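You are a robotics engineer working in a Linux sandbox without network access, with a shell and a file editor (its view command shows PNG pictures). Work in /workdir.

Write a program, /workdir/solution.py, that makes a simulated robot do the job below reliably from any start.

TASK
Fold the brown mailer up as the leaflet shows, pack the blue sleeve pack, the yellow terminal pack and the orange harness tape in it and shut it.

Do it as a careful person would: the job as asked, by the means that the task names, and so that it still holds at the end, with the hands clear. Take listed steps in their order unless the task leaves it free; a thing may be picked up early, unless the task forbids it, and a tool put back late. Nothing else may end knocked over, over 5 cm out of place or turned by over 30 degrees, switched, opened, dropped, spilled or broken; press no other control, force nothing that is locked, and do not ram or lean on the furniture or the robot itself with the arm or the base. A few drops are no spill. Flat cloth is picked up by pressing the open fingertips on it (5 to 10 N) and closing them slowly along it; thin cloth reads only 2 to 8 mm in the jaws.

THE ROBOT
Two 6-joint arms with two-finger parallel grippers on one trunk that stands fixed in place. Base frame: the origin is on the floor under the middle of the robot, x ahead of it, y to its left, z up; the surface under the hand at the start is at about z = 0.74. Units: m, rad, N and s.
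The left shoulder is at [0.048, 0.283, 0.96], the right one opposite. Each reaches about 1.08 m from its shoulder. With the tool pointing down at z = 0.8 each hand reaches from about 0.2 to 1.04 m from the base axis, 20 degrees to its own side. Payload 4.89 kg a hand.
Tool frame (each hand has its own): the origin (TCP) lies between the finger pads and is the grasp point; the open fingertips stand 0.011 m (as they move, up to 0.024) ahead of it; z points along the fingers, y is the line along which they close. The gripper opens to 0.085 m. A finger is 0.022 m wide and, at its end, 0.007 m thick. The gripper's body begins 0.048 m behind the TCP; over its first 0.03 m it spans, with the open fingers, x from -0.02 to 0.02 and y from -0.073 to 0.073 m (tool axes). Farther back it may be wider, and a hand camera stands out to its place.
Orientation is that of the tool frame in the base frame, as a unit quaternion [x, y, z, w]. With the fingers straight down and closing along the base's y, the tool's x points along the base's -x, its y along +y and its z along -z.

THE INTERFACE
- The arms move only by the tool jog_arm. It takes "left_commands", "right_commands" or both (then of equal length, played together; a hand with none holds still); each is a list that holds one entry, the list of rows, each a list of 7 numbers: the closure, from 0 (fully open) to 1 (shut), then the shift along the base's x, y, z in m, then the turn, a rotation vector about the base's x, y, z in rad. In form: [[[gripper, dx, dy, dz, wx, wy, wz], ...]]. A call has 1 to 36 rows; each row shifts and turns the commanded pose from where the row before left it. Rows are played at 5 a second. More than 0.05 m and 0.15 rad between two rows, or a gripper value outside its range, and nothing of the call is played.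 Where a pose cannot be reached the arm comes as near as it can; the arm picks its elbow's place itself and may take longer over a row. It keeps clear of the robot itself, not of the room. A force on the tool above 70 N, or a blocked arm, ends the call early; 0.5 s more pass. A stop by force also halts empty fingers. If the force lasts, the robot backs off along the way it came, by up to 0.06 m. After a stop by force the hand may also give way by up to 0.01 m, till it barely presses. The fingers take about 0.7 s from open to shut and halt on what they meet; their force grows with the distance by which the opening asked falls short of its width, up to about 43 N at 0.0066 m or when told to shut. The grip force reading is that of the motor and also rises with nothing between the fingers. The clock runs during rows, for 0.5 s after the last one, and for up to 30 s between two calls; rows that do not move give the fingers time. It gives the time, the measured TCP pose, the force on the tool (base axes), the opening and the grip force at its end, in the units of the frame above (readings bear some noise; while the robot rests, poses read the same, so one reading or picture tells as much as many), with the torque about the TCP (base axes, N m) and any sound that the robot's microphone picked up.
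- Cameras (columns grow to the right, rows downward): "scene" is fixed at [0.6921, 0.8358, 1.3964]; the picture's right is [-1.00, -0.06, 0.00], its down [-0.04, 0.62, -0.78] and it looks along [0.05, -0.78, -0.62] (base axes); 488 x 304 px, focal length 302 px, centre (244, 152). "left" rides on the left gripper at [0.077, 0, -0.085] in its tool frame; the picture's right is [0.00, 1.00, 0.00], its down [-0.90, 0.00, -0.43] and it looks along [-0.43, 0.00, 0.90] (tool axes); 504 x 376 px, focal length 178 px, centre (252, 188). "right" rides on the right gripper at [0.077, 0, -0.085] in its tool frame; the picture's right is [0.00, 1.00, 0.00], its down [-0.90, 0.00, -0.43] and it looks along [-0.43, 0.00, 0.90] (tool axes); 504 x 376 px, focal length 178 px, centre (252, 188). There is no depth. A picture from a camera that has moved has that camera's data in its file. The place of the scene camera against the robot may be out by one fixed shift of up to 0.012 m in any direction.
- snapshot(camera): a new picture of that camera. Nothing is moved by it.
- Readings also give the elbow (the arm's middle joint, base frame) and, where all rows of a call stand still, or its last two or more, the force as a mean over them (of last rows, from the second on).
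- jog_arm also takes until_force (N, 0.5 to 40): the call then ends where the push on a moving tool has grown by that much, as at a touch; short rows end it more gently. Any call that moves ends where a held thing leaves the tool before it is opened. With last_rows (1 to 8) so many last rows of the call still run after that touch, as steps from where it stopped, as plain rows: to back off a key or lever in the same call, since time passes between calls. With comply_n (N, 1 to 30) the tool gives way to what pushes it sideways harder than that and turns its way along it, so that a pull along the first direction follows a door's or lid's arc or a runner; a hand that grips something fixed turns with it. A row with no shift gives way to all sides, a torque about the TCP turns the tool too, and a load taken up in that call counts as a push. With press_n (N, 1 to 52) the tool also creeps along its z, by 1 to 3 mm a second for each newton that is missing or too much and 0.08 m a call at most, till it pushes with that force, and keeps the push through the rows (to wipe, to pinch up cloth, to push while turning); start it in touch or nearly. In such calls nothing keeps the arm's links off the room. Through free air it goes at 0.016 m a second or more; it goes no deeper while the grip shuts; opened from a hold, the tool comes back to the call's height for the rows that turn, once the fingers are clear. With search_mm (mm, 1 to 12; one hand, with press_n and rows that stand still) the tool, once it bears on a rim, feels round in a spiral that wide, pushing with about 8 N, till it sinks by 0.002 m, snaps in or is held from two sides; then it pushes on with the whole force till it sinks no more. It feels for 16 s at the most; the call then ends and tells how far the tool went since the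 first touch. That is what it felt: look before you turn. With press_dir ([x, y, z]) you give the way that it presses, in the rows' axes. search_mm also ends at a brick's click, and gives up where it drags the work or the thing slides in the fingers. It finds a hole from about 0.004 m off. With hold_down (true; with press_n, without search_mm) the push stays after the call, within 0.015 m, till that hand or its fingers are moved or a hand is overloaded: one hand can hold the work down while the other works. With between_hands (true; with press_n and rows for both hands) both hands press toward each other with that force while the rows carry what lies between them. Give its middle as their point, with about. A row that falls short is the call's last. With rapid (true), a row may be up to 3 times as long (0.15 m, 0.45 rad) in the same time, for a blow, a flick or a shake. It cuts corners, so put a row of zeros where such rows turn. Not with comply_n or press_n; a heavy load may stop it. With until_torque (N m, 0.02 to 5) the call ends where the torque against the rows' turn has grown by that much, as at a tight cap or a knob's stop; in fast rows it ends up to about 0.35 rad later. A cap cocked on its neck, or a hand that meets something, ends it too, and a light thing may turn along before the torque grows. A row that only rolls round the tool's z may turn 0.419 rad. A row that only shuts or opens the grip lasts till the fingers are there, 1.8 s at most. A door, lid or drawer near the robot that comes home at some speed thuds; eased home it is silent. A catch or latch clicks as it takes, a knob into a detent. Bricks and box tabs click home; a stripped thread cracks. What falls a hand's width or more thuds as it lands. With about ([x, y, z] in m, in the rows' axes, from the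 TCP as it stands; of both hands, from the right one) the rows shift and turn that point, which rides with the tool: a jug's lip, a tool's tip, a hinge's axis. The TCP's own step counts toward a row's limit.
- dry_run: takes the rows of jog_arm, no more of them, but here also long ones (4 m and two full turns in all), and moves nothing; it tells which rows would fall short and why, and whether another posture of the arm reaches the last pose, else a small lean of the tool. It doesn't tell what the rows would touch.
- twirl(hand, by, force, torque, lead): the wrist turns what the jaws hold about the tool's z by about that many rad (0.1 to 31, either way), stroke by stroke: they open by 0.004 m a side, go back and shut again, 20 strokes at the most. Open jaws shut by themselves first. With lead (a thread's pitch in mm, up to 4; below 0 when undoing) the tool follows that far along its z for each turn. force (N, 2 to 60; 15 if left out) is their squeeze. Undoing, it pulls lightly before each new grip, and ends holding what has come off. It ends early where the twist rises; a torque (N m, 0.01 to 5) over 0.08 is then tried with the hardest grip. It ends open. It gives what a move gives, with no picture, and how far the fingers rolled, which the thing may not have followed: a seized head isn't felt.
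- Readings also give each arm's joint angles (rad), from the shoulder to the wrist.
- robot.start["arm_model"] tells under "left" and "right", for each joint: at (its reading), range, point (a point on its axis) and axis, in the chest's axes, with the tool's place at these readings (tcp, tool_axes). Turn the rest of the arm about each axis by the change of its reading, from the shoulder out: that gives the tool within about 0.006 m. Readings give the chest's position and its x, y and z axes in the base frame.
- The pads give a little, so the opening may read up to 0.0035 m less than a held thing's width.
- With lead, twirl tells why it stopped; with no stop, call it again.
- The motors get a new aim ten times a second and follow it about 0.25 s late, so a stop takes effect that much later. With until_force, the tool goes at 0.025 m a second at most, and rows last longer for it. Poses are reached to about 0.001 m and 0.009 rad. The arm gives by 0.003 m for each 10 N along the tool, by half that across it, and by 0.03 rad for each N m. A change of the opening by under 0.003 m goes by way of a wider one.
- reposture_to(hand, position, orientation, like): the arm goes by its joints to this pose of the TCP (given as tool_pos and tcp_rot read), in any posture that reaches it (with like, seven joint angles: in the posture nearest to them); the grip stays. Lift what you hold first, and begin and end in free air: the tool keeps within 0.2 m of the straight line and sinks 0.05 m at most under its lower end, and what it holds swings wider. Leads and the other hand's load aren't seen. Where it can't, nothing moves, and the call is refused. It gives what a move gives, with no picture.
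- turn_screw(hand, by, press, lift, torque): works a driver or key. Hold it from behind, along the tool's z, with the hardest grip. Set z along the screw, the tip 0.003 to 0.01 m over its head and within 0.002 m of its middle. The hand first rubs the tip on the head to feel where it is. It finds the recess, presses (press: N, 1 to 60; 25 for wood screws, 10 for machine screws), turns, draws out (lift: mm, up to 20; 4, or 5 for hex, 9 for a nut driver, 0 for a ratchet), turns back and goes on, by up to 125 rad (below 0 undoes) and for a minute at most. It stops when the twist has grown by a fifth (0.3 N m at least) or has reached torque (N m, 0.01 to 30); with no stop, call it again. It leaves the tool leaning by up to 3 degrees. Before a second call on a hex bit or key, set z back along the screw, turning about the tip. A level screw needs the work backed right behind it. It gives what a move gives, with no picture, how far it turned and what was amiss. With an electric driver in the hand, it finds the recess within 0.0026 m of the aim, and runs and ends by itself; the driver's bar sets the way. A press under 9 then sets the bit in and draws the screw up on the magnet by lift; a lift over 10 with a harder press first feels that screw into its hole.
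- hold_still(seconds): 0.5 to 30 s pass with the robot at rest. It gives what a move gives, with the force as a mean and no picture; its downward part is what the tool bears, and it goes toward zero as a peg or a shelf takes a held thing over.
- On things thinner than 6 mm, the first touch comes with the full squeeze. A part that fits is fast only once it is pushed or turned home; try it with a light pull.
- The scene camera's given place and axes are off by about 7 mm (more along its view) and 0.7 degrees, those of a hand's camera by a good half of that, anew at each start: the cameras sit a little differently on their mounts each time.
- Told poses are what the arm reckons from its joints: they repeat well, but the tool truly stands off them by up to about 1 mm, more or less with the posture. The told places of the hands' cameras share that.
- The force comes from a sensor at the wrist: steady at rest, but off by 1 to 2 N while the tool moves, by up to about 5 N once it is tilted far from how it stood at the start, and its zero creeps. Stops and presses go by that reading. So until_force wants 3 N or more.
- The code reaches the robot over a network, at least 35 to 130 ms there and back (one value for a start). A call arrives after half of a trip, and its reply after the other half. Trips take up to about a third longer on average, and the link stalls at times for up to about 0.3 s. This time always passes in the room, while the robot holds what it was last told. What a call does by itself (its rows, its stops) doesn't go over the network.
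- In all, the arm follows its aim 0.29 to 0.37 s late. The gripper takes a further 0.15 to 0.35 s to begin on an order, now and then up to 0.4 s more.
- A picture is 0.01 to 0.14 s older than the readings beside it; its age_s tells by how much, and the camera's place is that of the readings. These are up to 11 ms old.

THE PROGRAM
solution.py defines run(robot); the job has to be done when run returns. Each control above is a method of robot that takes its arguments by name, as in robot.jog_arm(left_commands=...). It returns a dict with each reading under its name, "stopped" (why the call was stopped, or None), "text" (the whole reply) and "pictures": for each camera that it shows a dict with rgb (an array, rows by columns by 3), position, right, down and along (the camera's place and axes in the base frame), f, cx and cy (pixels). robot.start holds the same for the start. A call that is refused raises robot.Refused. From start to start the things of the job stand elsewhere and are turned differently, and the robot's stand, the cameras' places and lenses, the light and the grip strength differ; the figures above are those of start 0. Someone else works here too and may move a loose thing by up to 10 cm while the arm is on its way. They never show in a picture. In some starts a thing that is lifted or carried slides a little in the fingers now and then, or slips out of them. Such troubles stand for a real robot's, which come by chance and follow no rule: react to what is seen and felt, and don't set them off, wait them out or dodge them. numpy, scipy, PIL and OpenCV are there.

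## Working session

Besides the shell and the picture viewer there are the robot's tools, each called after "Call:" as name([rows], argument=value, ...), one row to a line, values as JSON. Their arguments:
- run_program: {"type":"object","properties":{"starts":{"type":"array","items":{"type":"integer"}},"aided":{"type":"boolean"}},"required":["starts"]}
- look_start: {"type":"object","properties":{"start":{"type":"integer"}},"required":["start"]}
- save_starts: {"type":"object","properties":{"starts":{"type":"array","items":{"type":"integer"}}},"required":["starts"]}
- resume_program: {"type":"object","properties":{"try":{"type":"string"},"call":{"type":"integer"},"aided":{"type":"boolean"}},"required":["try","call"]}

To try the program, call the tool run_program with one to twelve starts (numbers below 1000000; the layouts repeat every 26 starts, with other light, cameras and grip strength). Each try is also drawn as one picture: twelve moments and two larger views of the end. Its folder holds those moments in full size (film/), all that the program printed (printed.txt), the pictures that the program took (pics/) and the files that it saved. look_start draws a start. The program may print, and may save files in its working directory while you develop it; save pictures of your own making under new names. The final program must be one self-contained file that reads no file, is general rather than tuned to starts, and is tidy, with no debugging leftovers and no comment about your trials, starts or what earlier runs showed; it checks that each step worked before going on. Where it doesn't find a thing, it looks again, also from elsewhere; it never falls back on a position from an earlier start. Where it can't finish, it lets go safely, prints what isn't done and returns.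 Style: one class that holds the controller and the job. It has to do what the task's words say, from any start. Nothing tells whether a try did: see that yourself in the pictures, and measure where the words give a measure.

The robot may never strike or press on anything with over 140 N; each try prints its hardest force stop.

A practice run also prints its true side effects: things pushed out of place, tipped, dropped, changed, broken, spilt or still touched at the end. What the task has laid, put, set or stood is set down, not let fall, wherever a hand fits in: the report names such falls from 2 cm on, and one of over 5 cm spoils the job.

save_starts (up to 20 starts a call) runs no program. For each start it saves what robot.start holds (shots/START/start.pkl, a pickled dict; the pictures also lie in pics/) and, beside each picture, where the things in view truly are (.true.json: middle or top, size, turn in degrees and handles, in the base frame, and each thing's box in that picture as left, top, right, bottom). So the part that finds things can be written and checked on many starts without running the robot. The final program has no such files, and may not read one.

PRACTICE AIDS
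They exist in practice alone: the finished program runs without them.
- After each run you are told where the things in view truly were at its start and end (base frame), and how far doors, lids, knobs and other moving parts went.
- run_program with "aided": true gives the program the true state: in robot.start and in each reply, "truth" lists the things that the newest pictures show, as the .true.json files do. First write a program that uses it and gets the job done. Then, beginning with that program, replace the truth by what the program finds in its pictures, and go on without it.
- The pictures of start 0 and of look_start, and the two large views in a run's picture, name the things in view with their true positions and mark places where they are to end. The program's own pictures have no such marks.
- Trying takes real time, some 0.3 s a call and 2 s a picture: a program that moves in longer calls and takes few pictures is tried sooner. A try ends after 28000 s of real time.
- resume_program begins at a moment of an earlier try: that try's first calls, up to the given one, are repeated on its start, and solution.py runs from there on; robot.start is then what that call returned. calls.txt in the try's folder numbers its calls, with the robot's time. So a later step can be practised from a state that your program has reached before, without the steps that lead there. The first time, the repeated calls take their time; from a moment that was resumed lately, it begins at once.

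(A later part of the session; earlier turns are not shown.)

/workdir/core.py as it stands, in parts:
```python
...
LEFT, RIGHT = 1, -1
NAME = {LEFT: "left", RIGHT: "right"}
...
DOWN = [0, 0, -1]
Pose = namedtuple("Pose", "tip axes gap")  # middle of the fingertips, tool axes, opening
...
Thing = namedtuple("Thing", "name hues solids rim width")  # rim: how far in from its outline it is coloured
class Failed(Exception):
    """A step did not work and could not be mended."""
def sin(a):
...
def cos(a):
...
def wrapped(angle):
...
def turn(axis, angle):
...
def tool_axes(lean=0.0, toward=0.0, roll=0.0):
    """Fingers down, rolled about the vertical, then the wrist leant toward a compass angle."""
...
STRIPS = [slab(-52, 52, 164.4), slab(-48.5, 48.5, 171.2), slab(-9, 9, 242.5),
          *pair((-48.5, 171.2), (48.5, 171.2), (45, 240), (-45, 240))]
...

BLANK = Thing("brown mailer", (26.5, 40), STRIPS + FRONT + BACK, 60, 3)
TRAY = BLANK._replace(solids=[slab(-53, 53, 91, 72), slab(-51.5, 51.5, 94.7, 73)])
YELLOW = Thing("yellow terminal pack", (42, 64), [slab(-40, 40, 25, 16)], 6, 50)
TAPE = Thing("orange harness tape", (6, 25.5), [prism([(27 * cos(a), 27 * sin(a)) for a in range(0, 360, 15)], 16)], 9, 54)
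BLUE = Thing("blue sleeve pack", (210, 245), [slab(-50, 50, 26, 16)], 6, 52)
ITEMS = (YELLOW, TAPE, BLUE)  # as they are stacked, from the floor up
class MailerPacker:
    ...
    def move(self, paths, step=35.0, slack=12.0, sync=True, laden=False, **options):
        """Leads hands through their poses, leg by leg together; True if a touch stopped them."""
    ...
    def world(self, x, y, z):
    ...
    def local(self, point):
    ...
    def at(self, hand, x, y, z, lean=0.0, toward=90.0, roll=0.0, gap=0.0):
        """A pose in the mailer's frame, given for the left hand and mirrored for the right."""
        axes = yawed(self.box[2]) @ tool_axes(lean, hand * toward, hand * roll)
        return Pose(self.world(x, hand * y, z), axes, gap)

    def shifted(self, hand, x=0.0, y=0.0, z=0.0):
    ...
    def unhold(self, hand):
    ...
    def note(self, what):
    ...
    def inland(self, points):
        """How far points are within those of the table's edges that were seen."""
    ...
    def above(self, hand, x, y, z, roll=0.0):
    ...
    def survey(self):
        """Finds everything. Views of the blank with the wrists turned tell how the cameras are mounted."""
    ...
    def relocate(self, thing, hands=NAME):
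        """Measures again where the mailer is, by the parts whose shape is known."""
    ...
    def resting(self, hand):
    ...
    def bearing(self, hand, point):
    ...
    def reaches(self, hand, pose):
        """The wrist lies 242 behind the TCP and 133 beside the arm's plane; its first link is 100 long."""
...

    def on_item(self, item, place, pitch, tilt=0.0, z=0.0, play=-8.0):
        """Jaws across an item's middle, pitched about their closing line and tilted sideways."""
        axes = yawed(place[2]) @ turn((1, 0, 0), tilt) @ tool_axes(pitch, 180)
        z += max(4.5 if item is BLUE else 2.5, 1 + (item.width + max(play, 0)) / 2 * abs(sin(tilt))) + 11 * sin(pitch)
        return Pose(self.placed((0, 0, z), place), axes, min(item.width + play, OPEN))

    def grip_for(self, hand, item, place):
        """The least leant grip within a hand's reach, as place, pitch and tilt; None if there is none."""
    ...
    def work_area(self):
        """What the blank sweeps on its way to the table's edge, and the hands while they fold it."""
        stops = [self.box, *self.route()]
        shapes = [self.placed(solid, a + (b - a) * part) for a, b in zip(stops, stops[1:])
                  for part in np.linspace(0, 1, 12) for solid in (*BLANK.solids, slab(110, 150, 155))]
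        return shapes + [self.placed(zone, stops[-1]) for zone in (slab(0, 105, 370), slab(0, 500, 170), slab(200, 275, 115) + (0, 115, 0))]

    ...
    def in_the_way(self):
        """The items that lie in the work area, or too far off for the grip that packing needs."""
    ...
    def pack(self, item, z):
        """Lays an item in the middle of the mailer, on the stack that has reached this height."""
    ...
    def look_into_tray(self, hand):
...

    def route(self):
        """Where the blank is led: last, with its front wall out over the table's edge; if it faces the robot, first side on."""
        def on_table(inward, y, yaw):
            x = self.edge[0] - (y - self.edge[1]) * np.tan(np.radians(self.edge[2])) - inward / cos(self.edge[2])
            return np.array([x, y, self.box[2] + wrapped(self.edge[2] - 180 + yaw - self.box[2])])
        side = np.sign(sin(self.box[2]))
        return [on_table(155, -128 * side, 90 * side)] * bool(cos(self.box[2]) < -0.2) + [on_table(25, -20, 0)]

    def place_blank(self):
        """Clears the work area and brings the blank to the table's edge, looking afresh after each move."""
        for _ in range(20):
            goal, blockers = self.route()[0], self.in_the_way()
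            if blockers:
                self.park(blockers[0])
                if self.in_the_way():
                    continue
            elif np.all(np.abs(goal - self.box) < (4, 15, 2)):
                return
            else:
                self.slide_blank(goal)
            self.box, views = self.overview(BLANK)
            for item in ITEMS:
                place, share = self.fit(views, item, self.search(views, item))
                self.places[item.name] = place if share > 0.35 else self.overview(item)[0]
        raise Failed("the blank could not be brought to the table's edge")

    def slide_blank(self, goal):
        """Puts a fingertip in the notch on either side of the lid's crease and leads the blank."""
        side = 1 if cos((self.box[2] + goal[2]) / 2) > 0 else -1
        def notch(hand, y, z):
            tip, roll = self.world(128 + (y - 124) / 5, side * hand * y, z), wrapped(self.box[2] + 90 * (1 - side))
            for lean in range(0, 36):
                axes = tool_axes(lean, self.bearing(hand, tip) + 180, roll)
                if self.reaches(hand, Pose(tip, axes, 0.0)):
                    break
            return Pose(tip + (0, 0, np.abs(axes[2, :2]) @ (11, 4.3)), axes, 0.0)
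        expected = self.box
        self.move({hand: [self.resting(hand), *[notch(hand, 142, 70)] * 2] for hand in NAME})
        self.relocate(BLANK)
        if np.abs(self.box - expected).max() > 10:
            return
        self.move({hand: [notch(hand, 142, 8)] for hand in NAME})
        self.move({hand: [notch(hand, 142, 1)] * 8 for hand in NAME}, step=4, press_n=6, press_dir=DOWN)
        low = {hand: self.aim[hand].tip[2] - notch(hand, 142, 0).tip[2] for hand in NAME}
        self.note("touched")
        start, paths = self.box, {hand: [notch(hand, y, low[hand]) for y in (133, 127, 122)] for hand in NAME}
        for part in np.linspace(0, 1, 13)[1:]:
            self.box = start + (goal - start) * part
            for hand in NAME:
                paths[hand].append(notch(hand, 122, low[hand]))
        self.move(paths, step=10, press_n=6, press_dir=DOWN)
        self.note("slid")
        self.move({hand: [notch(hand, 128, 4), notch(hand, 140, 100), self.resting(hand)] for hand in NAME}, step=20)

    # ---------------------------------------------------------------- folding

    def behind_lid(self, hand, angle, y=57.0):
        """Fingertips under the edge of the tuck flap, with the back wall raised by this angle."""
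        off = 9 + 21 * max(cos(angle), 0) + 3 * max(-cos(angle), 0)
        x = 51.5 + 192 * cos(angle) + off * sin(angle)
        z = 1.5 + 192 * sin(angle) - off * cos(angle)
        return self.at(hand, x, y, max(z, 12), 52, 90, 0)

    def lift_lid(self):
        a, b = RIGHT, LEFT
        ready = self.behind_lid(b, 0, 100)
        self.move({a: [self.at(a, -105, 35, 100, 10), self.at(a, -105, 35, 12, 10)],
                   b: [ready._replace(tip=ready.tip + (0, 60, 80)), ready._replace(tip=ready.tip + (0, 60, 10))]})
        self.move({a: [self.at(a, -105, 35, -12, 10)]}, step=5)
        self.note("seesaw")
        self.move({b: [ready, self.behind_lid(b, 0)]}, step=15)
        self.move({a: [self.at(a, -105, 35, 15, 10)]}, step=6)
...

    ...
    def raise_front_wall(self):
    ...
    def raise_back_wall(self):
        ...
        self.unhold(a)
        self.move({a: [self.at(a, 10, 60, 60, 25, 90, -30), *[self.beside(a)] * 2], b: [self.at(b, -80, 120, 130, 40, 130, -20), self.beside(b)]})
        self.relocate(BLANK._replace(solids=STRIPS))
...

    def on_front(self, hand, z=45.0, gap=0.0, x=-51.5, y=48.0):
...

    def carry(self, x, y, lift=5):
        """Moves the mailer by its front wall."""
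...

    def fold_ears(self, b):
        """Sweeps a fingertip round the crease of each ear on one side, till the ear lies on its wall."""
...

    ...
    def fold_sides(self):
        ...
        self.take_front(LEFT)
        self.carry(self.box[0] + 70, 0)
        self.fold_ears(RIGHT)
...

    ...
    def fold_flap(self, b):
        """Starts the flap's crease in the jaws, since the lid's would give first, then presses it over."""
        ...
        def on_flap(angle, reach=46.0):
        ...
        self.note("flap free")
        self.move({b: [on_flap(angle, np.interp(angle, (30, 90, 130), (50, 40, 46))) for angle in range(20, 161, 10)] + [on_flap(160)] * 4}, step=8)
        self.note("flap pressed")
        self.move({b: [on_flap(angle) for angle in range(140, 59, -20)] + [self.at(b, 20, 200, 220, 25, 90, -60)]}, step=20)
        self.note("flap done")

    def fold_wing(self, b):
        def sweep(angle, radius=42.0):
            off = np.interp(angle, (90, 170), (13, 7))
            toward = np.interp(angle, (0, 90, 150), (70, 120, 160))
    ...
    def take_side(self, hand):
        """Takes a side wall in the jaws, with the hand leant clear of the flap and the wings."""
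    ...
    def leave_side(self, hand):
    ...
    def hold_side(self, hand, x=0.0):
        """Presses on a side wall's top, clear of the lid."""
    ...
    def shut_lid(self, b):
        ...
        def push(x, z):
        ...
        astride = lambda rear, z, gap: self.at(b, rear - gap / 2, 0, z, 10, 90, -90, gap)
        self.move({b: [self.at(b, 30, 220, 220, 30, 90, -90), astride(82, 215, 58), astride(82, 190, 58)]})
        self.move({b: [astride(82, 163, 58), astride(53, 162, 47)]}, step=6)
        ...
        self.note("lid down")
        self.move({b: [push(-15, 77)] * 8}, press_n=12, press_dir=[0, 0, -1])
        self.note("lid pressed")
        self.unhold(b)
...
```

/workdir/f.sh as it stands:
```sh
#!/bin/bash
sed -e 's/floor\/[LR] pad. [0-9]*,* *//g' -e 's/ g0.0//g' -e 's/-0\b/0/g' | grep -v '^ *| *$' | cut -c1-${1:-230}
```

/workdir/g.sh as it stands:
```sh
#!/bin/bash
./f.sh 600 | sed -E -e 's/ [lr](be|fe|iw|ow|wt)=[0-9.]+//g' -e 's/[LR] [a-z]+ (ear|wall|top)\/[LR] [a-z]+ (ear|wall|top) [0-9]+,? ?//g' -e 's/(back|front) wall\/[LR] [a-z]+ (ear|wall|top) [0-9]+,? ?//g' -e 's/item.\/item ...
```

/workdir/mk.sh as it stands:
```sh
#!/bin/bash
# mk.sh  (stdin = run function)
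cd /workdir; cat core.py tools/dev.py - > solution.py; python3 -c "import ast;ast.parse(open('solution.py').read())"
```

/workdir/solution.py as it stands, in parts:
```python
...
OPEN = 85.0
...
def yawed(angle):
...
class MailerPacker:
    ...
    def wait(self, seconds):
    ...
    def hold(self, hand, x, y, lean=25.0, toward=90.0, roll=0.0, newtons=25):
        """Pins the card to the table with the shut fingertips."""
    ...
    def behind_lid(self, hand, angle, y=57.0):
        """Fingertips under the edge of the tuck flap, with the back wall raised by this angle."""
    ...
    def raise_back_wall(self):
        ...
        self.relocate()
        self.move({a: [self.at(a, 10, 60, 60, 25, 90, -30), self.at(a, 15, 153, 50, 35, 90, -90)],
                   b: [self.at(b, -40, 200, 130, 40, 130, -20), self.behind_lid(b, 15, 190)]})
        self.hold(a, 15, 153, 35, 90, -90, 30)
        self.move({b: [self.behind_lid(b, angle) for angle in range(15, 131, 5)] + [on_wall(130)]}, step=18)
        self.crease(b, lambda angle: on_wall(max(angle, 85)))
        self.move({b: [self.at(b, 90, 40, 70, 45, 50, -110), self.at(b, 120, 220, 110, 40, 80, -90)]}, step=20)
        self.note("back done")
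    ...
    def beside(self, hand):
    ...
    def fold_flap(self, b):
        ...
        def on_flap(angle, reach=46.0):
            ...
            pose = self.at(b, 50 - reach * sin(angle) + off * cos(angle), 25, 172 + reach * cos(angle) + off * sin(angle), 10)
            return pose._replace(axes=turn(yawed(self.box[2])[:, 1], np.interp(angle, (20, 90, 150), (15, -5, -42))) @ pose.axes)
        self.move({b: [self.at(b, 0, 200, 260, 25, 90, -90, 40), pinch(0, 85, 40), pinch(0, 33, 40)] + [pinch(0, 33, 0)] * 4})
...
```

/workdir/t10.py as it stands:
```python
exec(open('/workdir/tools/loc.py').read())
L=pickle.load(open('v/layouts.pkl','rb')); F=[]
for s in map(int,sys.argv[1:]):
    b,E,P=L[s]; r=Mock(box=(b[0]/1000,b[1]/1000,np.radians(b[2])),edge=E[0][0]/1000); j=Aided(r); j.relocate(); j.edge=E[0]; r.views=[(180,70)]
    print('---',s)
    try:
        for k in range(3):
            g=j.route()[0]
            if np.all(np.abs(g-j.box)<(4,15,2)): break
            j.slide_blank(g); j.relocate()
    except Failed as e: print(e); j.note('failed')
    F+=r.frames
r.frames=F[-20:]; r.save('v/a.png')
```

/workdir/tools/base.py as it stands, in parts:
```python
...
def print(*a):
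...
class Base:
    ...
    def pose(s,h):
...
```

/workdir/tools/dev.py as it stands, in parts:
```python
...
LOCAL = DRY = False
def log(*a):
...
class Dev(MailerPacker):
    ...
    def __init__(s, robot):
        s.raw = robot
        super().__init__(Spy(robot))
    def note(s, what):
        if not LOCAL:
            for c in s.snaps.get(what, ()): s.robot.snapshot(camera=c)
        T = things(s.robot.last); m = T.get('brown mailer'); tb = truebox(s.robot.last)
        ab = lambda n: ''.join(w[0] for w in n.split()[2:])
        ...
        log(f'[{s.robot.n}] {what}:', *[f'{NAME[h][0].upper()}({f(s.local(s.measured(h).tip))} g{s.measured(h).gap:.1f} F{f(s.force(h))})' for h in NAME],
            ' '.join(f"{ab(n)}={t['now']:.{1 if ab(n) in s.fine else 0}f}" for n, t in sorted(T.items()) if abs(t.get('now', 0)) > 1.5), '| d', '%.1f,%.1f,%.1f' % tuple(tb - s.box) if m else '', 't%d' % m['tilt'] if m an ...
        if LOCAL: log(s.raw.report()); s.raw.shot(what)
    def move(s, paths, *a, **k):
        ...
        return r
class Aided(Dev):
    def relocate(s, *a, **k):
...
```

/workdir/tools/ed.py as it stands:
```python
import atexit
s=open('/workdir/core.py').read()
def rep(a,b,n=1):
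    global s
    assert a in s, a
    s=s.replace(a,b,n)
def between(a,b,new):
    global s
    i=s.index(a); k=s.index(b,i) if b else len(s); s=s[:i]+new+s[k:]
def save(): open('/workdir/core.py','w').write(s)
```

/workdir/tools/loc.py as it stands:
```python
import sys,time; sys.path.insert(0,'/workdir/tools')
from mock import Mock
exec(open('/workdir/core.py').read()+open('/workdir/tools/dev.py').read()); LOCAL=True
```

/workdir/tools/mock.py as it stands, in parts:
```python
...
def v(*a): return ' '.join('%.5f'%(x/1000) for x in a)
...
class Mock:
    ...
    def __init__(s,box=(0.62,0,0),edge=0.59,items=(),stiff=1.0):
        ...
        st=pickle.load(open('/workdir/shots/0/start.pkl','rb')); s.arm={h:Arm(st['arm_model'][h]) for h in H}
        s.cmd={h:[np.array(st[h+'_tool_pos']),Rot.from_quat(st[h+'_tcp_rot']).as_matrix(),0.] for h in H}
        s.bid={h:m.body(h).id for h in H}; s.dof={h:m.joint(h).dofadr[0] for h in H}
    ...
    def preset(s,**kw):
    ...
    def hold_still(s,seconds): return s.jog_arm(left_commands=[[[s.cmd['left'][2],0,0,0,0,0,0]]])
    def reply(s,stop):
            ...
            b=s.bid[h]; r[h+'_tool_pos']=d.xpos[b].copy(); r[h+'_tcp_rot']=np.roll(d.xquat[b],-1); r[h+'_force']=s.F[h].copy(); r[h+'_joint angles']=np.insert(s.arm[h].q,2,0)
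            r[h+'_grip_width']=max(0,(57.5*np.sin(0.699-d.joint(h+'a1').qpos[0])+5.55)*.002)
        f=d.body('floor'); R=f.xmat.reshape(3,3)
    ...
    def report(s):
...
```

```bash
cd /workdir; python3 - <<'E'
exec(open('tools/ed.py').read())
between("    def route(self):","    def place_blank(self):",'''    def route(self):
        """The moves that leave the blank with its front wall out over the table's edge: goals, and a notch for each hand."""
        def on_table(inward, y, yaw):
            x = self.edge[0] - (y - self.edge[1]) * np.tan(np.radians(self.edge[2])) - inward / cos(self.edge[2])
            return np.array([x, y, self.box[2] + yaw - askew])
        askew = wrapped(self.box[2] - self.edge[2] + 180)
        side = LEFT if askew > 0 else RIGHT
        moves = [(on_table(165, -30 * side, 90 * side), {-side: EAR_NOTCH * (1, side), side: LID_NOTCH * (1, -side)}),
                 (on_table(110, -20 * side, 25 * side), {-side: EAR_NOTCH * (1, -side), side: LID_NOTCH * (1, side)}),
                 (on_table(25, -20, 0), {hand: LID_NOTCH * (1, hand) for hand in NAME})]
        return moves[int(abs(askew) < 105) + int(abs(askew) < 55):]

''')
between("    def slide_blank(self, goal):","    # ---------------------------------------------------------------- folding",'''    def slide_blank(self, goal, notches):
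        """Puts a fingertip in a notch on either side of the blank and leads it over the table."""
        flip = 180 * (cos((self.box[2] + goal[2]) / 2) < 0)
        def finger(hand, out, z):
            seat, mouth = notches[hand]
            tip = self.world(*(seat + (mouth - seat) * out), z)
            for lean in range(36):
                axes = tool_axes(lean, self.bearing(hand, tip) + 180, self.box[2] + flip)
                if self.reaches(hand, Pose(tip, axes, 0.0)):
                    break
            return Pose(tip + (0, 0, np.abs(axes[2, :2]) @ (11, 4.3)), axes, 0.0)
        expected = self.box
        self.move({hand: [self.resting(hand), *[finger(hand, 1, 70)] * 2] for hand in NAME})
        self.relocate(BLANK)
        if np.abs(self.box - expected).max() > 10:
            return
        if min(self.inland(finger(hand, 1, 0).tip) for hand in NAME) < 0:
            raise Failed("the blank hangs too far over the table's edge")
        self.move({hand: [finger(hand, 1, 8)] for hand in NAME})
        self.move({hand: [finger(hand, 1, 1)] * 8 for hand in NAME}, step=4, press_n=6, press_dir=DOWN)
        low = {hand: self.aim[hand].tip[2] - finger(hand, 1, 0).tip[2] for hand in NAME}
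        self.note("touched")
        start, paths = self.box, {hand: [finger(hand, out, low[hand]) for out in (0.55, 0.25, 0)] for hand in NAME}
        for part in np.linspace(0, 1, 13)[1:]:
            self.box = start + (goal - start) * part
            for hand in NAME:
                paths[hand].append(finger(hand, 0, low[hand]))
        self.move(paths, step=10, press_n=6, press_dir=DOWN)
        self.note("slid")
        self.move({hand: [finger(hand, 0.3, 4), finger(hand, 1, 100)] for hand in NAME}, step=20)

''')
rep('''            goal, blockers = self.route()[0], self.in_the_way()''','''            (goal, notches), blockers = self.route()[0], self.in_the_way()''')
rep("self.slide_blank(goal)","self.slide_blank(goal, notches)")
rep("stops = [self.box, *self.route()]","stops = [self.box] + [goal for goal, _ in self.route()]")
rep('''
BLANK = Thing(''','''LID_NOTCH = np.array([(127.6, 122), (131.6, 142)])  # where a fingertip sits, and where it enters
EAR_NOTCH = np.array([(-64.5, 142), (-78, 153)])

BLANK = Thing(''')
save()
E
sed -i 's/g=j.route()\[0\]/g,n=j.route()[0]/; s/j.slide_blank(g)/j.slide_blank(g,n)/; s/range(3)/range(4)/' t10.py
python3 t10.py 9 15 20 | ./f.sh 260 | sed -E 's/[LR] pad.\/table [0-9]+,? ?//g' | grep -v '^ *| *$'
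```

```text
--- 9
[3] touched: L(-78,-153,0 F0,0,6) R(132,142,0 F0,0,6)  | d 0.0,0.0,0.0 
[5] slid: L(-64,-142,0 F1,-2,6) R(128,122,0 F0,-2,6)  | d -4.3,-4.0,-1.0 
      rsv=47 | L back ear/R padb 1, L pada/R front ear 0
[9] touched: L(-78,153,0 F0,0,6) R(131,-142,0 F0,0,6)  | d 0.0,0.0,0.0 
      lsv=51 rsv=46 | 
[10] slid: L(-64,142,0 F2,0,6) R(127,-122,0 F-2,-1,6)  | d 4.0,-1.3,-2.2 
      lsv=48 | R lid wing/R padb 1, L front ear/L pada 0, R back ear/R padb 1, 
[14] touched: L(131,142,0 F0,0,6) R(132,-142,0 F0,0,6)  | d 0.0,0.0,0.0 
      lsv=47 | 
[15] slid: L(128,122,0 F2,0,6) R(128,-122,0 F3,-1,6)  | d 2.3,-1.2,-1.1 
      lsv=47 | L back ear/L pada 2, R lid wing/R padb 0, 
--- 15
[3] touched: L(132,-142,0 F0,0,6) R(-78,153,0 F0,0,6)  | d 0.0,0.0,0.0 
[4] slid: L(128,-122,0 F0,2,6) R(-65,142,0 F1,-2,6)  | d -5.4,3.6,2.2 
      lsv=49 | L pada/R back ear 2, L outer wall/R pada 1, L front ear/R padb 1
[8] touched: L(131,142,0 F0,0,6) R(-78,-153,0 F0,0,6)  | d 0.0,0.0,0.0 
      lsv=48 rsv=46 | 
[9] slid: L(127,122,0 F-2,1,6) R(-64,-142,0 F2,0,6)  | d 4.0,1.4,2.1 
      rsv=49 | L lid wing/L pada 1, L back ear/L pada 1, R front ear/R padb 2, 
[13] touched: L(132,142,0 F0,0,6) R(131,-142,0 F0,0,6)  | d 0.0,0.0,0.0 
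      rsv=48 | 
[14] slid: L(128,123,0 F1,3,6) R(128,-122,0 F2,1,6)  | d 2.6,1.9,1.2 
      rsv=48 | R back ear/R padb 1, L back ear/L pada 1, L lid wing/L pada 1
--- 20
[3] touched: L(-78,-153,0 F0,0,6) R(132,142,0 F0,0,6)  | d 0.0,0.0,0.0 
[5] slid: L(-64,-142,0 F2,-2,6) R(128,122,1 F-1,-2,6)  | d -5.3,-3.5,-2.0 
      rsv=46 | L back ear/R padb 3, L padb/R outer wall 0, L pada/R front ear 0
[9] touched: L(-78,153,1 F1,0,6) R(131,-142,0 F0,0,6)  | d 0.0,0.0,0.0 
      lsv=52 rsv=48 | 
[10] slid: L(-64,142,0 F2,0,6) R(127,-122,0 F-2,-1,6)  | d 4.0,-1.3,-2.1 
      lsv=46 | R lid wing/R padb 1, L front ear/L pada 1, R back ear/R padb 1, 
[14] touched: L(131,142,2 F1,0,6) R(132,-142,0 F0,0,6)  | d 0.0,0.0,0.0 
      lsv=52 | 
[15] slid: L(128,122,0 F2,0,6) R(128,-122,0 F3,-1,6)  | d 2.4,-1.2,-1.1 
      lsv=46 | L back ear/L pada 2, R lid wing/R padb 0
```

```bash
cd /workdir; python3 - <<'E'
exec(open('tools/ed.py').read())
between("    def carry(self","    def fold_ears(",'''    def push_home(self):
        """Slides the mailer by its front wall till all of its floor is on the table."""
        self.box = np.array([max(660, self.box[0] + 40), 0, self.edge[2] - 180])
        self.move({self.holder: [self.on_front(self.holder)]}, step=15)
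        self.note("carried")

''')
rep("self.carry(self.box[0] + 70, 0)","self.push_home()")
rep("for angle in range(20, 161, 10)] + [on_flap(160)] * 4","for angle in range(20, 121, 10)] + [on_flap(120)] * 2")
rep("for angle in range(140, 59, -20)] + [self.at(b, 20, 200, 220, 25, 90, -60)]","for angle in range(100, 19, -20)] + [on_flap(20, 75), self.at(b, 20, 200, 240, 25, 90, -60)]")
rep("self.at(b, 30, 220, 220, 30, 90, -90), astride(82, 215, 58), astride(82, 190, 58)]","self.at(b, 30, 220, 235, 30, 90, -90), astride(82, 235, 58), astride(82, 215, 58)]")
rep("off = np.interp(angle, (90, 170), (13, 7))","off = np.interp(angle, (90, 170, 180), (13, 7, 3))")
rep('''        self.move({b: [push(-15, 77)] * 8}, press_n=12, press_dir=[0, 0, -1])
''','''        self.move({b: [push(-25, 77)] * 15}, press_n=12, press_dir=[0, 0, -1])
''')
s+='''
    def shut(self):
        self.look_into_tray(LEFT)
        self.take_side(LEFT)
        self.fold_flap(RIGHT)
        self.fold_wing(RIGHT)
        self.take_side(RIGHT)
        self.leave_side(LEFT)
        self.fold_wing(LEFT)
        self.leave_side(RIGHT)
        self.hold_side(RIGHT)
        self.shut_lid(LEFT)
        self.unhold(RIGHT)
        self.move({hand: [self.shifted(hand, z=40), self.resting(hand)] for hand in NAME})
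        self.note("shut")

    def work(self):
        self.survey()
        self.place_blank()
        self.lift_lid()
        self.raise_front_wall()
        self.raise_back_wall()
        self.fold_sides()
        self.move({hand: [self.resting(hand)] for hand in NAME})
        for level, item in enumerate(ITEMS):
            self.pack(item, 3 + 16 * level)
        self.shut()
'''
rep('''        self.move({a: [self.at(a, -105, 35, 100, 10), self.at(a, -105, 35, 12, 10)],
                   b: [ready._replace(tip=ready.tip + (0, 60, 80)),''','''        self.move({a: [self.at(a, -105, 35, 100, 10), self.at(a, -105, 35, 12, 10)],
                   b: [ready._replace(tip=ready.tip + (0, 60, 80)),''')
save()
d=open('tools/dev.py').read()
d=d.replace("""        if LOCAL: log(s.raw.report())""","""        if what.split()[0] in ('hover', 'gripped', 'low', 'down', 'let', 'packed', 'shut', 'failed', 'held'):
            log('      ', *[f"{n[0]}({f(s.local(1000 * np.array(t['centre'])))} {wrapped(2 * (t['yaw'] - s.box[2])) / 2:.0f}deg t{t['tilt']})" for n, t in T.items() if 'pack' in n or 'tape' in n])
        if LOCAL: log(s.raw.report())""")
d=d.replace("""'%.1f,%.1f,%.1f' % tuple(tb - s.box) if m""","""'%.1f,%.1f,%.1f' % (*(tb - s.box)[:2], wrapped(tb[2] - s.box[2])) if m""")
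open('tools/dev.py','w').write(d)
E
cat > t11.py <<'E'
exec(open('/workdir/tools/loc.py').read())
import mock
from scipy.spatial.transform import Rotation as Rot
class Kin(Mock):
    def jog_arm(s,left_commands=None,right_commands=None,**k):
        C={h:np.array(c[0]) for h,c in zip(mock.H,(left_commands,right_commands)) if c}
        for i in range(len(next(iter(C.values())))):
            for h in C:
                r=C[h][i]; assert np.linalg.norm(r[1:4])<=.05 and np.linalg.norm(r[4:])<=.15; c=s.cmd[h]; c[0]=c[0]+r[1:4]; c[1]=Rot.from_rotvec(r[4:]).as_matrix()@c[1]; c[2]=r[0]
            s.note(); s.t+=.2
        r=s.reply(None)
        for h in mock.H: r[h+'_tool_pos']=s.cmd[h][0]; r[h+'_tcp_rot']=Rot.from_matrix(s.cmd[h][1]).as_quat(); r[h+'_grip_width']=.085*(1-s.cmd[h][2])
        return r
class K(MailerPacker):
    def relocate(s,*a,**k): pass
    def expect(s,*a,**k): pass
    def note(s,w):
        o=s.robot.report().replace('|','').strip()
        if o: print(w,':',o,end='; ')
for edge in map(int,sys.argv[1:]):
    r=Kin(box=(2,0,0),edge=edge/1000); j=K(r); j.edge=np.array([edge,0,180.]); j.box=np.array([edge+25,-20,0.]); print('\n---',edge)
    for x,y,roll in ((680, 220, 0), (600, 400, 0), (760, 260, -90),(680, 220, 0)): j.move({h:[j.above(h,x,h*y,320,roll)] for h in NAME}); j.note('ov')
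    j.lift_lid(); j.raise_front_wall(); j.raise_back_wall(); j.fold_sides(); j.shut(); print(r.t)
E
python3 t11.py 570 620 670
```

```text
--- 570
creased : lz=38 lplate=20 gap=14; rest : gap=14; creased : gap=14; rest : gap=14; creased : gap=14; rest : gap=14; 322.59999999999025

--- 620
creased : lz=37 gap=14; rest : gap=14; creased : gap=14; rest : gap=14; creased : gap=14; rest : gap=14; back squared : lsv=45; squared : lsv=45; back squared : rsv=45; squared : rsv=45; 321.7999999999903

--- 670
lid lifted : lsv=60; creased : lz=36 gap=14; rest : gap=14; creased : gap=14; rest : gap=14; creased : gap=14; rest : gap=14; rest : lsv=57; rest : lsv=57; rest : lsv=57; back done : lsv=56; back squared : lsv=4 llim=0 lz=-144 left UNREACHED=-866; squared : lsv=4 llim=0 lz=-144 left UNREACHED=-847; risen : lsv=4 llim=0 lz=-144 left UNREACHED=-400; over : lsv=48 llim=0 left UNREACHED=-147; down : lsv=4 llim=0 lz=-83 left UNREACHED=-353; shut : lsv=4 llim=0 lz=-38 left UNREACHED=-310; seated : lsv=4 llim=0 lz=-79 left UNREACHED=-348; above : lsv=4 llim=0 lz=-81 left UNREACHED=-396; pressed : lsv=4 llim=0 lz=-66 left UNREACHED=-389; rolled : lsv=4 llim=0 lz=-62 left UNREACHED=-404; front taken : llim=0 left UNREACHED=-85; tipped : lsv=4 llim=0 left UNREACHED=-262; under : lsv=4 llim=0 lz=-47 left UNREACHED=-350; side up : llim=0 left UNREACHED=-34; side released : llim=0 left UNREACHED=-34; back squared : llim=0 left UNREACHED=-34 rsv=4 rlim=0 rz=-144 right UNREACHED=-857; squared : llim=0 left UNREACHED=-34 rsv=5 rlim=0 rz=-144 right UNREACHED=-861; risen : llim=0 left UNREACHED=-34 rsv=4 rlim=0 rz=-144 right UNREACHED=-391; over : llim=0 left UNREACHED=-34 rsv=48 rlim=0 right UNREACHED=-147; down : llim=0 left UNREACHED=-34 rsv=4 rlim=0 rz=-86 right UNREACHED=-370; shut : llim=0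 left UNREACHED=-34 rsv=4 rlim=0 rz=0 right UNREACHED=-276; seated : llim=0 left UNREACHED=-34 rsv=4 rlim=0 rz=-36 right UNREACHED=-307; above : llim=0 left UNREACHED=-34 rsv=4 rlim=0 rz=-9 right UNREACHED=-304; pressed : llim=0 left UNREACHED=-34 rsv=4 rlim=0 rz=-71 right UNREACHED=-394; rolled : llim=0 left UNREACHED=-34 rsv=4 rlim=0 rz=-58 right UNREACHED=-403; side taken : llim=0 left UNREACHED=-112 rlim=0 right UNREACHED=-68; flap pinched : llim=0 left UNREACHED=-107 rsv=4 rlim=0 rz=-3 right UNREACHED=-403; flap bent : llim=0 left UNREACHED=-107 rsv=4 rlim=0 right UNREACHED=-259; flap free : llim=0 left UNREACHED=-107 rsv=4 rlim=0 rz=-144 right UNREACHED=-653; flap pressed : llim=0 left UNREACHED=-107 rsv=4 rlim=0 rz=-144 right UNREACHED=-617; flap done : llim=0 left UNREACHED=-107 rsv=4 rlim=0 rz=-75 right UNREACHED=-539; wing pressed : llim=0 left UNREACHED=-107 rsv=4 rlim=0 rz=-144 right UNREACHED=-446; wing done : llim=0 left UNREACHED=-107 rlim=0 right UNREACHED=-154; side taken : llim=0 left UNREACHED=-107 rlim=0 right UNREACHED=-112 gap=24; wing pressed : lsv=4 llim=0 lz=-144 left UNREACHED=-457 rlim=0 right UNREACHED=-107 gap=24; wing done : llim=0 left UNREACHED=-154 rlim=0 right UNREACHED=-107; side held : llim=0 left UNREACHED=-154 rlim=0 right UNREACHED=-113; behind : lsv=4 llim=0 lz=-134 left UNREACHED=-597 rlim=0 right UNREACHED=-79; caged : lsv=4 llim=0 lz=-134 left UNREACHED=-521 rlim=0 right UNREACHED=-79; lid 20 : lsv=4 llim=0 lz=-134 left UNREACHED=-516 rlim=0 right UNREACHED=-79; lid 40 : lsv=4 llim=0 lz=-124 left UNREACHED=-484 rlim=0 right UNREACHED=-79; lid 50 : lsv=4 llim=0 lz=-108 left UNREACHED=-446 rlim=0 right UNREACHED=-79; lid 60 : lsv=4 llim=0 lz=-100 left UNREACHED=-428 rlim=0 right UNREACHED=-79; lid down : lsv=4 llim=0 lz=-78 left UNREACHED=-397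 rlim=0 right UNREACHED=-79; lid pressed : lsv=20 llim=0 left UNREACHED=-174 rlim=0 right UNREACHED=-79; lid free : lsv=4 llim=0 left UNREACHED=-202 rlim=0 right UNREACHED=-79; shut : lsv=4 llim=0 left UNREACHED=-319 rsv=56 rlim=0 right UNREACHED=-136; 322.39999999999026
```

```bash
cd /workdir; python3 - <<'E'
exec(open('tools/ed.py').read())
rep('''        return Pose(self.world(x, hand * y, z), axes, gap)
''','''        return self.within_reach(hand, Pose(self.world(x, hand * y, z), axes, gap))
''')
rep('''    def on_item(self''','''    def within_reach(self, hand, pose):
        """The pose, with the wrist leant toward the shoulder as far as the arm's length demands."""
        bearing = self.bearing(hand, pose.tip)
        for lean in range(36):
            leant = pose._replace(axes=turn((sin(bearing), -cos(bearing), 0), lean) @ pose.axes)
            if self.reaches(hand, leant):
                break
        return leant

    def on_item(self''')
between("            tip = self.world(*(seat","        expected = self.box",'''            pose = self.within_reach(hand, Pose(self.world(*(seat + (mouth - seat) * out), z), tool_axes(roll=self.box[2] + flip), 0.0))
            return pose._replace(tip=pose.tip + (0, 0, np.abs(pose.axes[2, :2]) @ (11, 4.3)))
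''')
rep("< (4, 15, 2))","< (5, 15, 2.5))")
save()
E
python3 t11.py 620 670 | cut -c1-900
./mk.sh <<'E'
def run(robot):
    j=Dev(robot)
    try: j.work()
    except Failed as e: log('FAILED',e); j.note('failed'); j.robot.snapshot(camera='scene')
E
```

```text
--- 620
creased : lz=37 gap=14; rest : gap=14; creased : gap=14; rest : gap=14; creased : gap=14; rest : gap=14; back squared : lsv=45; squared : lsv=45; back squared : rsv=45; squared : rsv=45; 321.7999999999903

--- 670
lid lifted : lsv=60; creased : lz=36 gap=14; rest : gap=14; creased : gap=14; rest : gap=14; creased : gap=14; rest : gap=14; rest : lsv=57; rest : lsv=57; rest : lsv=57; back done : lsv=56; back squared : lsv=36; squared : lsv=37; back squared : rsv=36; squared : rsv=38; flap free : rsv=4 rlim=0 right UNREACHED=-93; flap pressed : rsv=40; flap done : rsv=47; 322.79999999999023
```

Call:
run_program(starts=[30], aided=true)

```text
start 30: the program ran to its end; ended at 126 s after 62 calls; force stops 0; side effects: none; picture: runs/029_start30/film.png
truly, at the start (base frame, m): brown mailer middle [0.788, -0.049, 0.741], turned -53.0 degrees; blue sleeve pack middle [0.876, 0.299, 0.748], turned -41.0 degrees; brown mailer inside top [0.791, -0.046, 0.743], turned -53.0 degrees; yellow terminal pack middle [0.927, -0.375, 0.748], turned -172.0 degrees; orange harness tape middle [0.777, -0.291, 0.748], turned 98.0 degrees; brown mailer left inner wall middle [0.665, 0.116, 0.741], turned to -0.0 degrees (shut 90.0, open 0.0); brown mailer left wall top middle [0.688, 0.086, 0.741], turned to -0.0 degrees (shut 90.0, open 0.0); brown mailer left outer wall middle [0.711, 0.055, 0.741], turned to -0.0 degrees (shut 90.0, open 0.0); brown mailer left front ear middle [0.652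, -0.009, 0.741], turned to -0.0 degrees (shut 90.0, open 0.0); brown mailer right front ear middle [0.786, -0.19, 0.741], turned to -0.0 degrees (shut 90.0, open 0.0); brown mailer front wall middle [0.718, -0.101, 0.741], turned to 0.0 degrees (shut 90.0, open 0.0); brown mailer left back ear middle [0.789, 0.093, 0.741], turned to 0.0 degrees (shut 90.0, open 0.0)
truly, at the end (base frame, m): brown mailer middle [0.65, -0.021, 0.764], turned -93.0 degrees; blue sleeve pack middle [0.876, 0.299, 0.748], turned -41.0 degrees; brown mailer inside top [0.654, -0.022, 0.763], turned -93.0 degrees; yellow terminal pack middle [0.927, -0.375, 0.748], turned -172.0 degrees; orange harness tape middle [0.82, -0.349, 0.748], turned 88.0 degrees; brown mailer right front ear middle [0.604, -0.132, 0.819], turned to -6.8 degrees (shut 90.0, open 0.0); brown mailer left front ear middle [0.615, 0.093, 0.819], turned to -6.6 degrees (shut 90.0, open 0.0); brown mailer right inner wall middle [0.639, -0.227, 0.764], turned to -0.0 degrees (shut 90.0, open 0.0); brown mailer left inner wall middle [0.66, 0.184, 0.764], turned to -0.0 degrees (shut 90.0, open 0.0); brown mailer right wall top middle [0.641, -0.189, 0.764], turned to -0.0 degrees (shut 90.0, open 0.0); brown mailer left wall top middle [0.658, 0.146, 0.764], turned to -0.0 degrees (shut 90.0, open 0.0); brown mailer right outer wall middle [0.643, -0.15, 0.764], turned to 0.0 degrees (shut 90.0, open 0.0); brown mailer left outer wall middle [0.656, 0.108, 0.764], turned to 0.0 degrees (shut 90.0, open 0.0); brown mailer right back ear middle [0.725, -0.138, 0.742], turned to -0.0 degrees (shut 90.0, open 0.0); brown mailer front wall middle [0.613, -0.02, 0.819], turned to 81.4 degrees (shut 90.0, open 0.0); brown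 mailer left back ear middle [0.736, 0.087, 0.742], turned to -0.0 degrees (shut 90.0, open 0.0)
truly, parts that move: brown mailer left inner wall turns from 90 (shut) to 0 (open) degrees: -0 at the start, -0 to -0 on the way, -0 at the end; brown mailer left wall top turns from 90 (shut) to 0 (open) degrees: -0 at the start, -0 to -0 on the way, -0 at the end; brown mailer left outer wall turns from 90 (shut) to 0 (open) degrees: -0 at the start, -0 to 0.1 on the way, 0 at the end; brown mailer left front ear turns from 90 (shut) to 0 (open) degrees: -0 at the start, -18.2 to -0 on the way, -6.6 at the end; brown mailer right front ear turns from 90 (shut) to 0 (open) degrees: -0 at the start, -18.2 to -0 on the way, -6.8 at the end; brown mailer front wall turns from 90 (shut) to 0 (open) degrees: 0 at the start, -1.3 to 143.2 on the way, 81.4 at the end; brown mailer left back ear turns from 90 (shut) to 0 (open) degrees: 0 at the start, 0 to 0 on the way, -0 at the end; brown mailer right outer wall turns from 90 (shut) to 0 (open) degrees: -0 at the start, -0 to 0.1 on the way, 0 at the end
```

```bash
cd /workdir; cat $(ls -d runs/* | tail -1)/log.txt | ./f.sh 200
```

```text
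[3] overview brown mailer [791.5 -51.4  36.2] 0.59: L(680,221,320 F0,-1,0) R(680,-220,320 F0,0,0)  | d 787.6,-49.1,36.6 
[10] surveyed 0.95 [620.  -21.9 180. ]: L(100,384,160 F0,0,0) R(-281,-128,160 F0,0,0)  | d 0.4,0.3,0.0 
[12] hover orange harness tape [ 776.3 -290.8  -80.6] 1.00: L(100,385,161 F0,0,0) R(-154,-186,70 g85.0 F0,0,1)  | d 0.4,0.3,0.1 
       b(278,227,8 -78deg t0) y(-83,-345,8 -29deg t0) o(-153,-188,8 61deg t0)
[15] gripped: L(100,385,161 F0,0,0) R(-154,-186,7 g54.0 F0,0,0)  | d 0.4,0.3,0.1 
       b(278,227,8 -78deg t0) y(-83,-345,8 -29deg t0) o(-153,-186,10 61deg t0)
[18] low: L(100,385,161 F0,0,0) R(-154,-259,21 g54.0 F0,0,1)  | d 0.4,0.3,0.0 
       b(278,227,8 -78deg t0) y(-83,-345,8 -29deg t0) o(-153,-260,24 51deg t0)
   >> 19 stopped in row 9 (right hand): touch
[19] down: L(100,385,161 F0,0,0) R(-154,-259,5 g54.0 F0,-1,1)  | d 0.4,0.3,0.0 
       b(278,227,8 -78deg t0) y(-83,-345,8 -29deg t0) o(-153,-260,8 51deg t0)
[20] let go: L(100,385,161 F0,0,0) R(-154,-260,3 g59.6 F0,0,1)  | d 0.4,0.3,0.0 
       b(278,227,8 -78deg t0) y(-83,-345,8 -29deg t0) o(-153,-260,8 51deg t0)
[25] overview brown mailer [787.7 -48.6  36.6] 0.95: L(73,280,321 F0,0,0) R(-189,-73,320 F0,0,0)  | d 0.4,0.3,0.0 
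[28] relocated 0.97: L(132,143,71 F0,0,0) R(132,-142,73 F0,0,0)  | d 0.1,0.4,0.0 
[30] touched: L(130,142,-1 F-3,1,7) R(131,-142,3 F-1,-1,6)  | d 0.1,0.4,0.0 
[31] slid: L(130,123,-1 F3,3,7) R(129,-122,0 F4,1,6)  | d 1.6,1.1,0.2 
[35] overview brown mailer [644.1 -19.   0.1] 0.93: L(34,239,317 F0,0,-1) R(34,-201,316 F0,1,0)  | d 0.7,0.7,0.2 
[37] seesaw: L(242,160,19 F0,2,1) R(-105,-34,-12 F0,0,1)  | d 0.6,0.2,0.1 t12
[42] hold: L(242,57,9 F0,2,0) R(34,-5,4 F-5,-3,26) bw=8 l=5 | d 0.5,-2.0,-2.1 
[43] lid lifted: L(243,169,20 F-1,2,1) R(35,-5,4 F-3,-3,26) bw=26 | d 0.1,-2.0,-2.3 
[46] relocated 0.65: L(-8,201,97 F0,0,-1) R(36,-2,4 F-2,-1,25) bw=26 | d 1.2,0.8,0.1 
   !! 47 left off [0.8 0.9 -3.9] 0.4 deg [0.6 0.4 0.9] [ 33.  50.   0. 128. 219.  97.   8.]
   !! 49 left off [-2.3 0.5  5. ] 0.1 deg [-9.   0.8  6.7] [ 26.  44.   0. 113. 199.  92.   2.]
[49] creased: L(-8,27,36 F-9,1,7) R(36,-2,4 F-1,-1,25) bw=26 fw=143 lfe=-17 rfe=-17 | d 1.8,0.8,0.1 
[50] rest: L(-79,28,50 F0,0,-2) R(36,-2,4 F-2,-1,25) bw=26 fw=79 lfe=-4 rfe=-4 | d 1.8,0.8,0.1 
   !! 51 left off [-2.4 0.6  4.5] 0.1 deg [-7.8  0.7  6.9] [ 26.  44.   0. 113. 199.  92.   2.]
[51] creased: L(-8,27,35 F-8,1,7) R(36,-2,4 F0,-1,25) bw=26 fw=143 lfe=-18 rfe=-18 | d 1.8,0.8,0.1 
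[52] rest: L(-80,28,50 F0,0,-1) R(36,-2,4 F-1,-1,25) bw=26 fw=83 lfe=-6 rfe=-6 | d 1.8,0.8,0.2 
   !! 53 left off [-2.7 0.5  4. ] 0.3 deg [-7.1  2.5  6.9] [ 26.  44.   0. 113. 199.  92.   2.]
[53] creased: L(-8,27,35 F-7,2,7) R(36,-2,4 F0,-1,25) bw=26 fw=143 lfe=-18 rfe=-18 | d 1.8,0.8,0.2 
[54] rest: L(-81,28,50 F0,-1,-1) R(36,-2,4 F0,0,25) bw=26 fw=85 lfe=-7 rfe=-7 | d 1.8,0.8,0.2 
[55] front done: L(-111,28,80 F0,-1,-1) R(36,-2,4 F0,-1,24) bw=26 fw=85 lfe=-7 rfe=-7 | d 1.8,0.8,0.2 
FAILED the mailer is not where it should be, or out of shape
[61] failed: L(-51,220,151 F-1,1,1) R(-50,-220,150 F0,1,0) fw=81 lfe=-7 rfe=-7 | d 7.8,-1.1,0.5 t25
       b(220,328,8 -39deg t0) y(298,-343,8 10deg t0) o(190,-322,8 -90deg t0)
```

```bash
cd /workdir; python3 - <<'E'
exec(open('tools/ed.py').read())
between("        self.move({a: [self.at(a, 10, 60, 60, 25, 90, -30), *","        self.move({b: [self.behind_lid(b, angle) for angle in range(15, 131",'''        self.move({a: [self.at(a, 10, 60, 60, 25, 90, -30), self.at(a, 15, 153, 50, 35, 90, -90)],
                   b: [self.at(b, -80, 150, 140, 40, 130, -20), self.beside(b)]})
        self.hold(a, 15, 153, 35, 90, -90, 30)
        self.relocate(BLANK._replace(solids=STRIPS))
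        self.move({b: [self.at(b, 120, 260, 120, 45, 90, -30), self.behind_lid(b, 15, 190)]})
''')
rep("return pose._replace(axes=turn(yawed(self.box[2])[:, 1], np.interp(angle, (20, 90, 150), (15, -5, -42))) @ pose.axes)",
    "leaning = turn(yawed(self.box[2])[:, 1], np.interp(angle, (20, 90, 150), (15, -5, -42)))\n            return self.within_reach(b, pose._replace(axes=leaning @ pose.axes))")
save()
d=open('tools/dev.py').read()
d=d.replace("""        if not LOCAL:
""","""        if not LOCAL:
            pickle.dump({k: ({h: tuple(p) for h, p in v.items()} if k == 'aim' else v) for k, v in s.__dict__.items() if k not in ('robot', 'raw', 'reading', 'last_fit', 'snaps')}, open('s%03d.state' % s.robot.n, 'wb'))
""")
d=d.replace("class Aided(Dev):","""    def restore(s, blob, model):
        s.__dict__.update(pickle.loads(blob)); s.aim = {h: Pose(*p) for h, p in s.aim.items()}; s.robot.start = dict(s.robot.start, arm_model=model)
        s.wait(0.5); s.robot.start['chest position'] = s.reading['chest position']
class Aided(Dev):""")
d=d.replace("        s.raw = robot\n","        s.raw = robot\n        if 'left_tool_pos' not in robot.start: robot.start.update(robot.hold_still(seconds=0.5))\n")
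open('tools/dev.py','w').write(d)
E
cat > rs.sh <<'E'
#!/bin/bash
# rs.sh RUN CALL  (stdin = statements on j) -> solution.py for resume_program
cd /workdir; python3 -c "
import sys,pickle,textwrap
print('def run(robot):\n    j=Dev(robot); j.restore(%r,%r)\n    try:'%(open('runs/$1/s%03d.state'%$2,'rb').read(),pickle.load(open('shots/0/start.pkl','rb'))['arm_model']))
print(textwrap.indent(sys.stdin.read(),' '*8)); print('    except Failed as e: log(\"FAILED\",e); j.note(\"failed\"); j.robot.snapshot(camera=\"scene\")')" | ./mk.sh
E
chmod +x rs.sh
cat > t12.py <<'E'
exec(open('/workdir/tools/loc.py').read())
P={YELLOW.name:(840,-270,0),TAPE.name:(770,-380,0),BLUE.name:(910,320,0)}
r=Mock(box=(0.66,0,0),edge=.565,items=[((180,-270,8),(40,25,8)),((110,-380,8),(20,27,8)),((250,320,8),(50,26,8))]); r.lock.add('walls')
r.preset(fw=(90,147),bw=(90,147),**{s+k:(90,100) for s in 'lr' for k in ('ow','wt','iw')},**{s+k:(90,170) for s in 'lr' for k in ('fe','be')})
class J(Aided):
    def hover(s,hand,item):
        grip = s.grip_for(hand, item, s.places[item.name])
        s.move({hand: [s.resting(hand), *[s.on_item(item, *grip, z=65, play=OPEN)] * 2], -hand: [s.resting(-hand)]}, slack=30); return True
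j=J(r); j.relocate(); j.places={k:np.array(v,float) for k,v in P.items()}; r.views=[(260,15)]
try:
    j.move({h:[j.resting(h)] for h in NAME}); r.report()
    for level,item in enumerate(ITEMS): j.pack(item,3+16*level); print([(r.d.geom('item%d'%i).xpos*1000-(660,0,740)).round(1) for i in range(3)])
except Failed as e: print(e); j.note('failed')
r.save('v/a.png'); print(r.t)
E
python3 t12.py | ./g.sh
```

```text
[5] gripped: L(-20,320,160 F0,0,0) R(180,-270,5 g49.4 F0,0,0) bw=90 fw=90 | d 0.0,0.0,0.0 
      
       | item0/R pada 19, item0/R padb 20
[11] low: L(-20,320,160 F0,0,0) R(0,0,22 g49.4 F0,0,0) bw=90 fw=90 | d 0.0,0.0,0.0 
      
       | item0/R pada 19, item0/R padb 21
[12] down: L(-20,320,160 F0,0,0) R(0,0,7 g49.4 F0,0,4) bw=90 fw=90 | d 0.0,0.0,0.0 
      
       | item0/R pada 20, item0/R padb 21
[13] let go: L(-20,320,160 F0,0,0) R(0,0,5 g56.0 F0,0,2) bw=90 fw=90 | d 0.0,0.0,0.0 
      
[15] packed: L(-20,320,160 F0,0,0) R(-20,-320,160 F0,0,0) bw=90 fw=90 | d 0.0,0.0,0.0 
      
[array([0.3, 0.1, 11. ]), array([ 110., -380.,    8.]), array([250., 320.,   8.])]
[19] gripped: L(-20,320,160 F0,0,0) R(110,-380,6 g53.4 F0,0,0) bw=90 fw=90 | d 0.0,0.0,0.0 
      
       | item1/R pada 39, item1/R padb 39
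[25] low: L(-20,320,160 F0,0,0) R(0,0,39 g53.4 F0,0,0) bw=90 fw=90 | d 0.0,0.0,0.0 
      
       | item1/R pada 19, item1/R padb 21
[26] down: L(-20,320,160 F0,0,0) R(0,0,23 g53.4 F0,0,3) bw=90 fw=90 | d 0.0,0.0,0.0 
      
       | item1/R pada 20, item1/R padb 21, 
[27] let go: L(-20,320,160 F0,0,0) R(0,0,20 g60.0 F0,0,0) bw=90 fw=90 | d 0.0,0.0,0.0 
      
[29] packed: L(-20,320,160 F0,0,0) R(-20,-320,160 F0,0,0) bw=90 fw=90 | d 0.0,0.0,0.0 
      
[array([0.2, 0.1, 11. ]), array([0.4, 0. , 27. ]), array([250., 320.,   8.])]
[33] gripped: L(250,320,8 g51.4 F0,0,0) R(-20,-320,160 F0,0,0) bw=90 fw=90 | d 0.0,0.0,0.0 
      
       | item2/L padb 20, item2/L pada 19
[39] low: L(-5,0,57 g51.4 F0,0,0) R(-20,-320,160 F0,0,0) bw=89 fw=90 | d 0.1,0.0,0.0 
      
       | item2/L pada 19, item2/L padb 21, L knucklea/tuck flap 0, L knucklea/lid 0
[40] down: L(-5,0,42 g51.4 F-1,0,5) R(-20,-320,160 F0,0,0) bw=89 fw=90 | d 0.2,0.1,0.1 
      
       | item2/L pada 21, item2/L padb 21, L knucklea/lid 1, 
[41] let go: L(-5,0,39 g58.0 F0,0,0) R(-20,-320,160 F0,0,0) bw=89 fw=90 | d 0.9,0.2,0.3 
      
       | L heela/lid 1, front wall/L follb 0, L knucklea/lid 0
[43] packed: L(-20,320,158 F0,0,0) R(-20,-320,160 F0,0,0) bw=90 fw=90 | d 1.3,0.4,0.5 
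      
       | L knucklea/tuck flap 0
[array([ 0.8,  0.3, 11. ]), array([ 0.6,  0.3, 27. ]), array([-4.7,  0.5, 43. ])]
77.36000000000175
```

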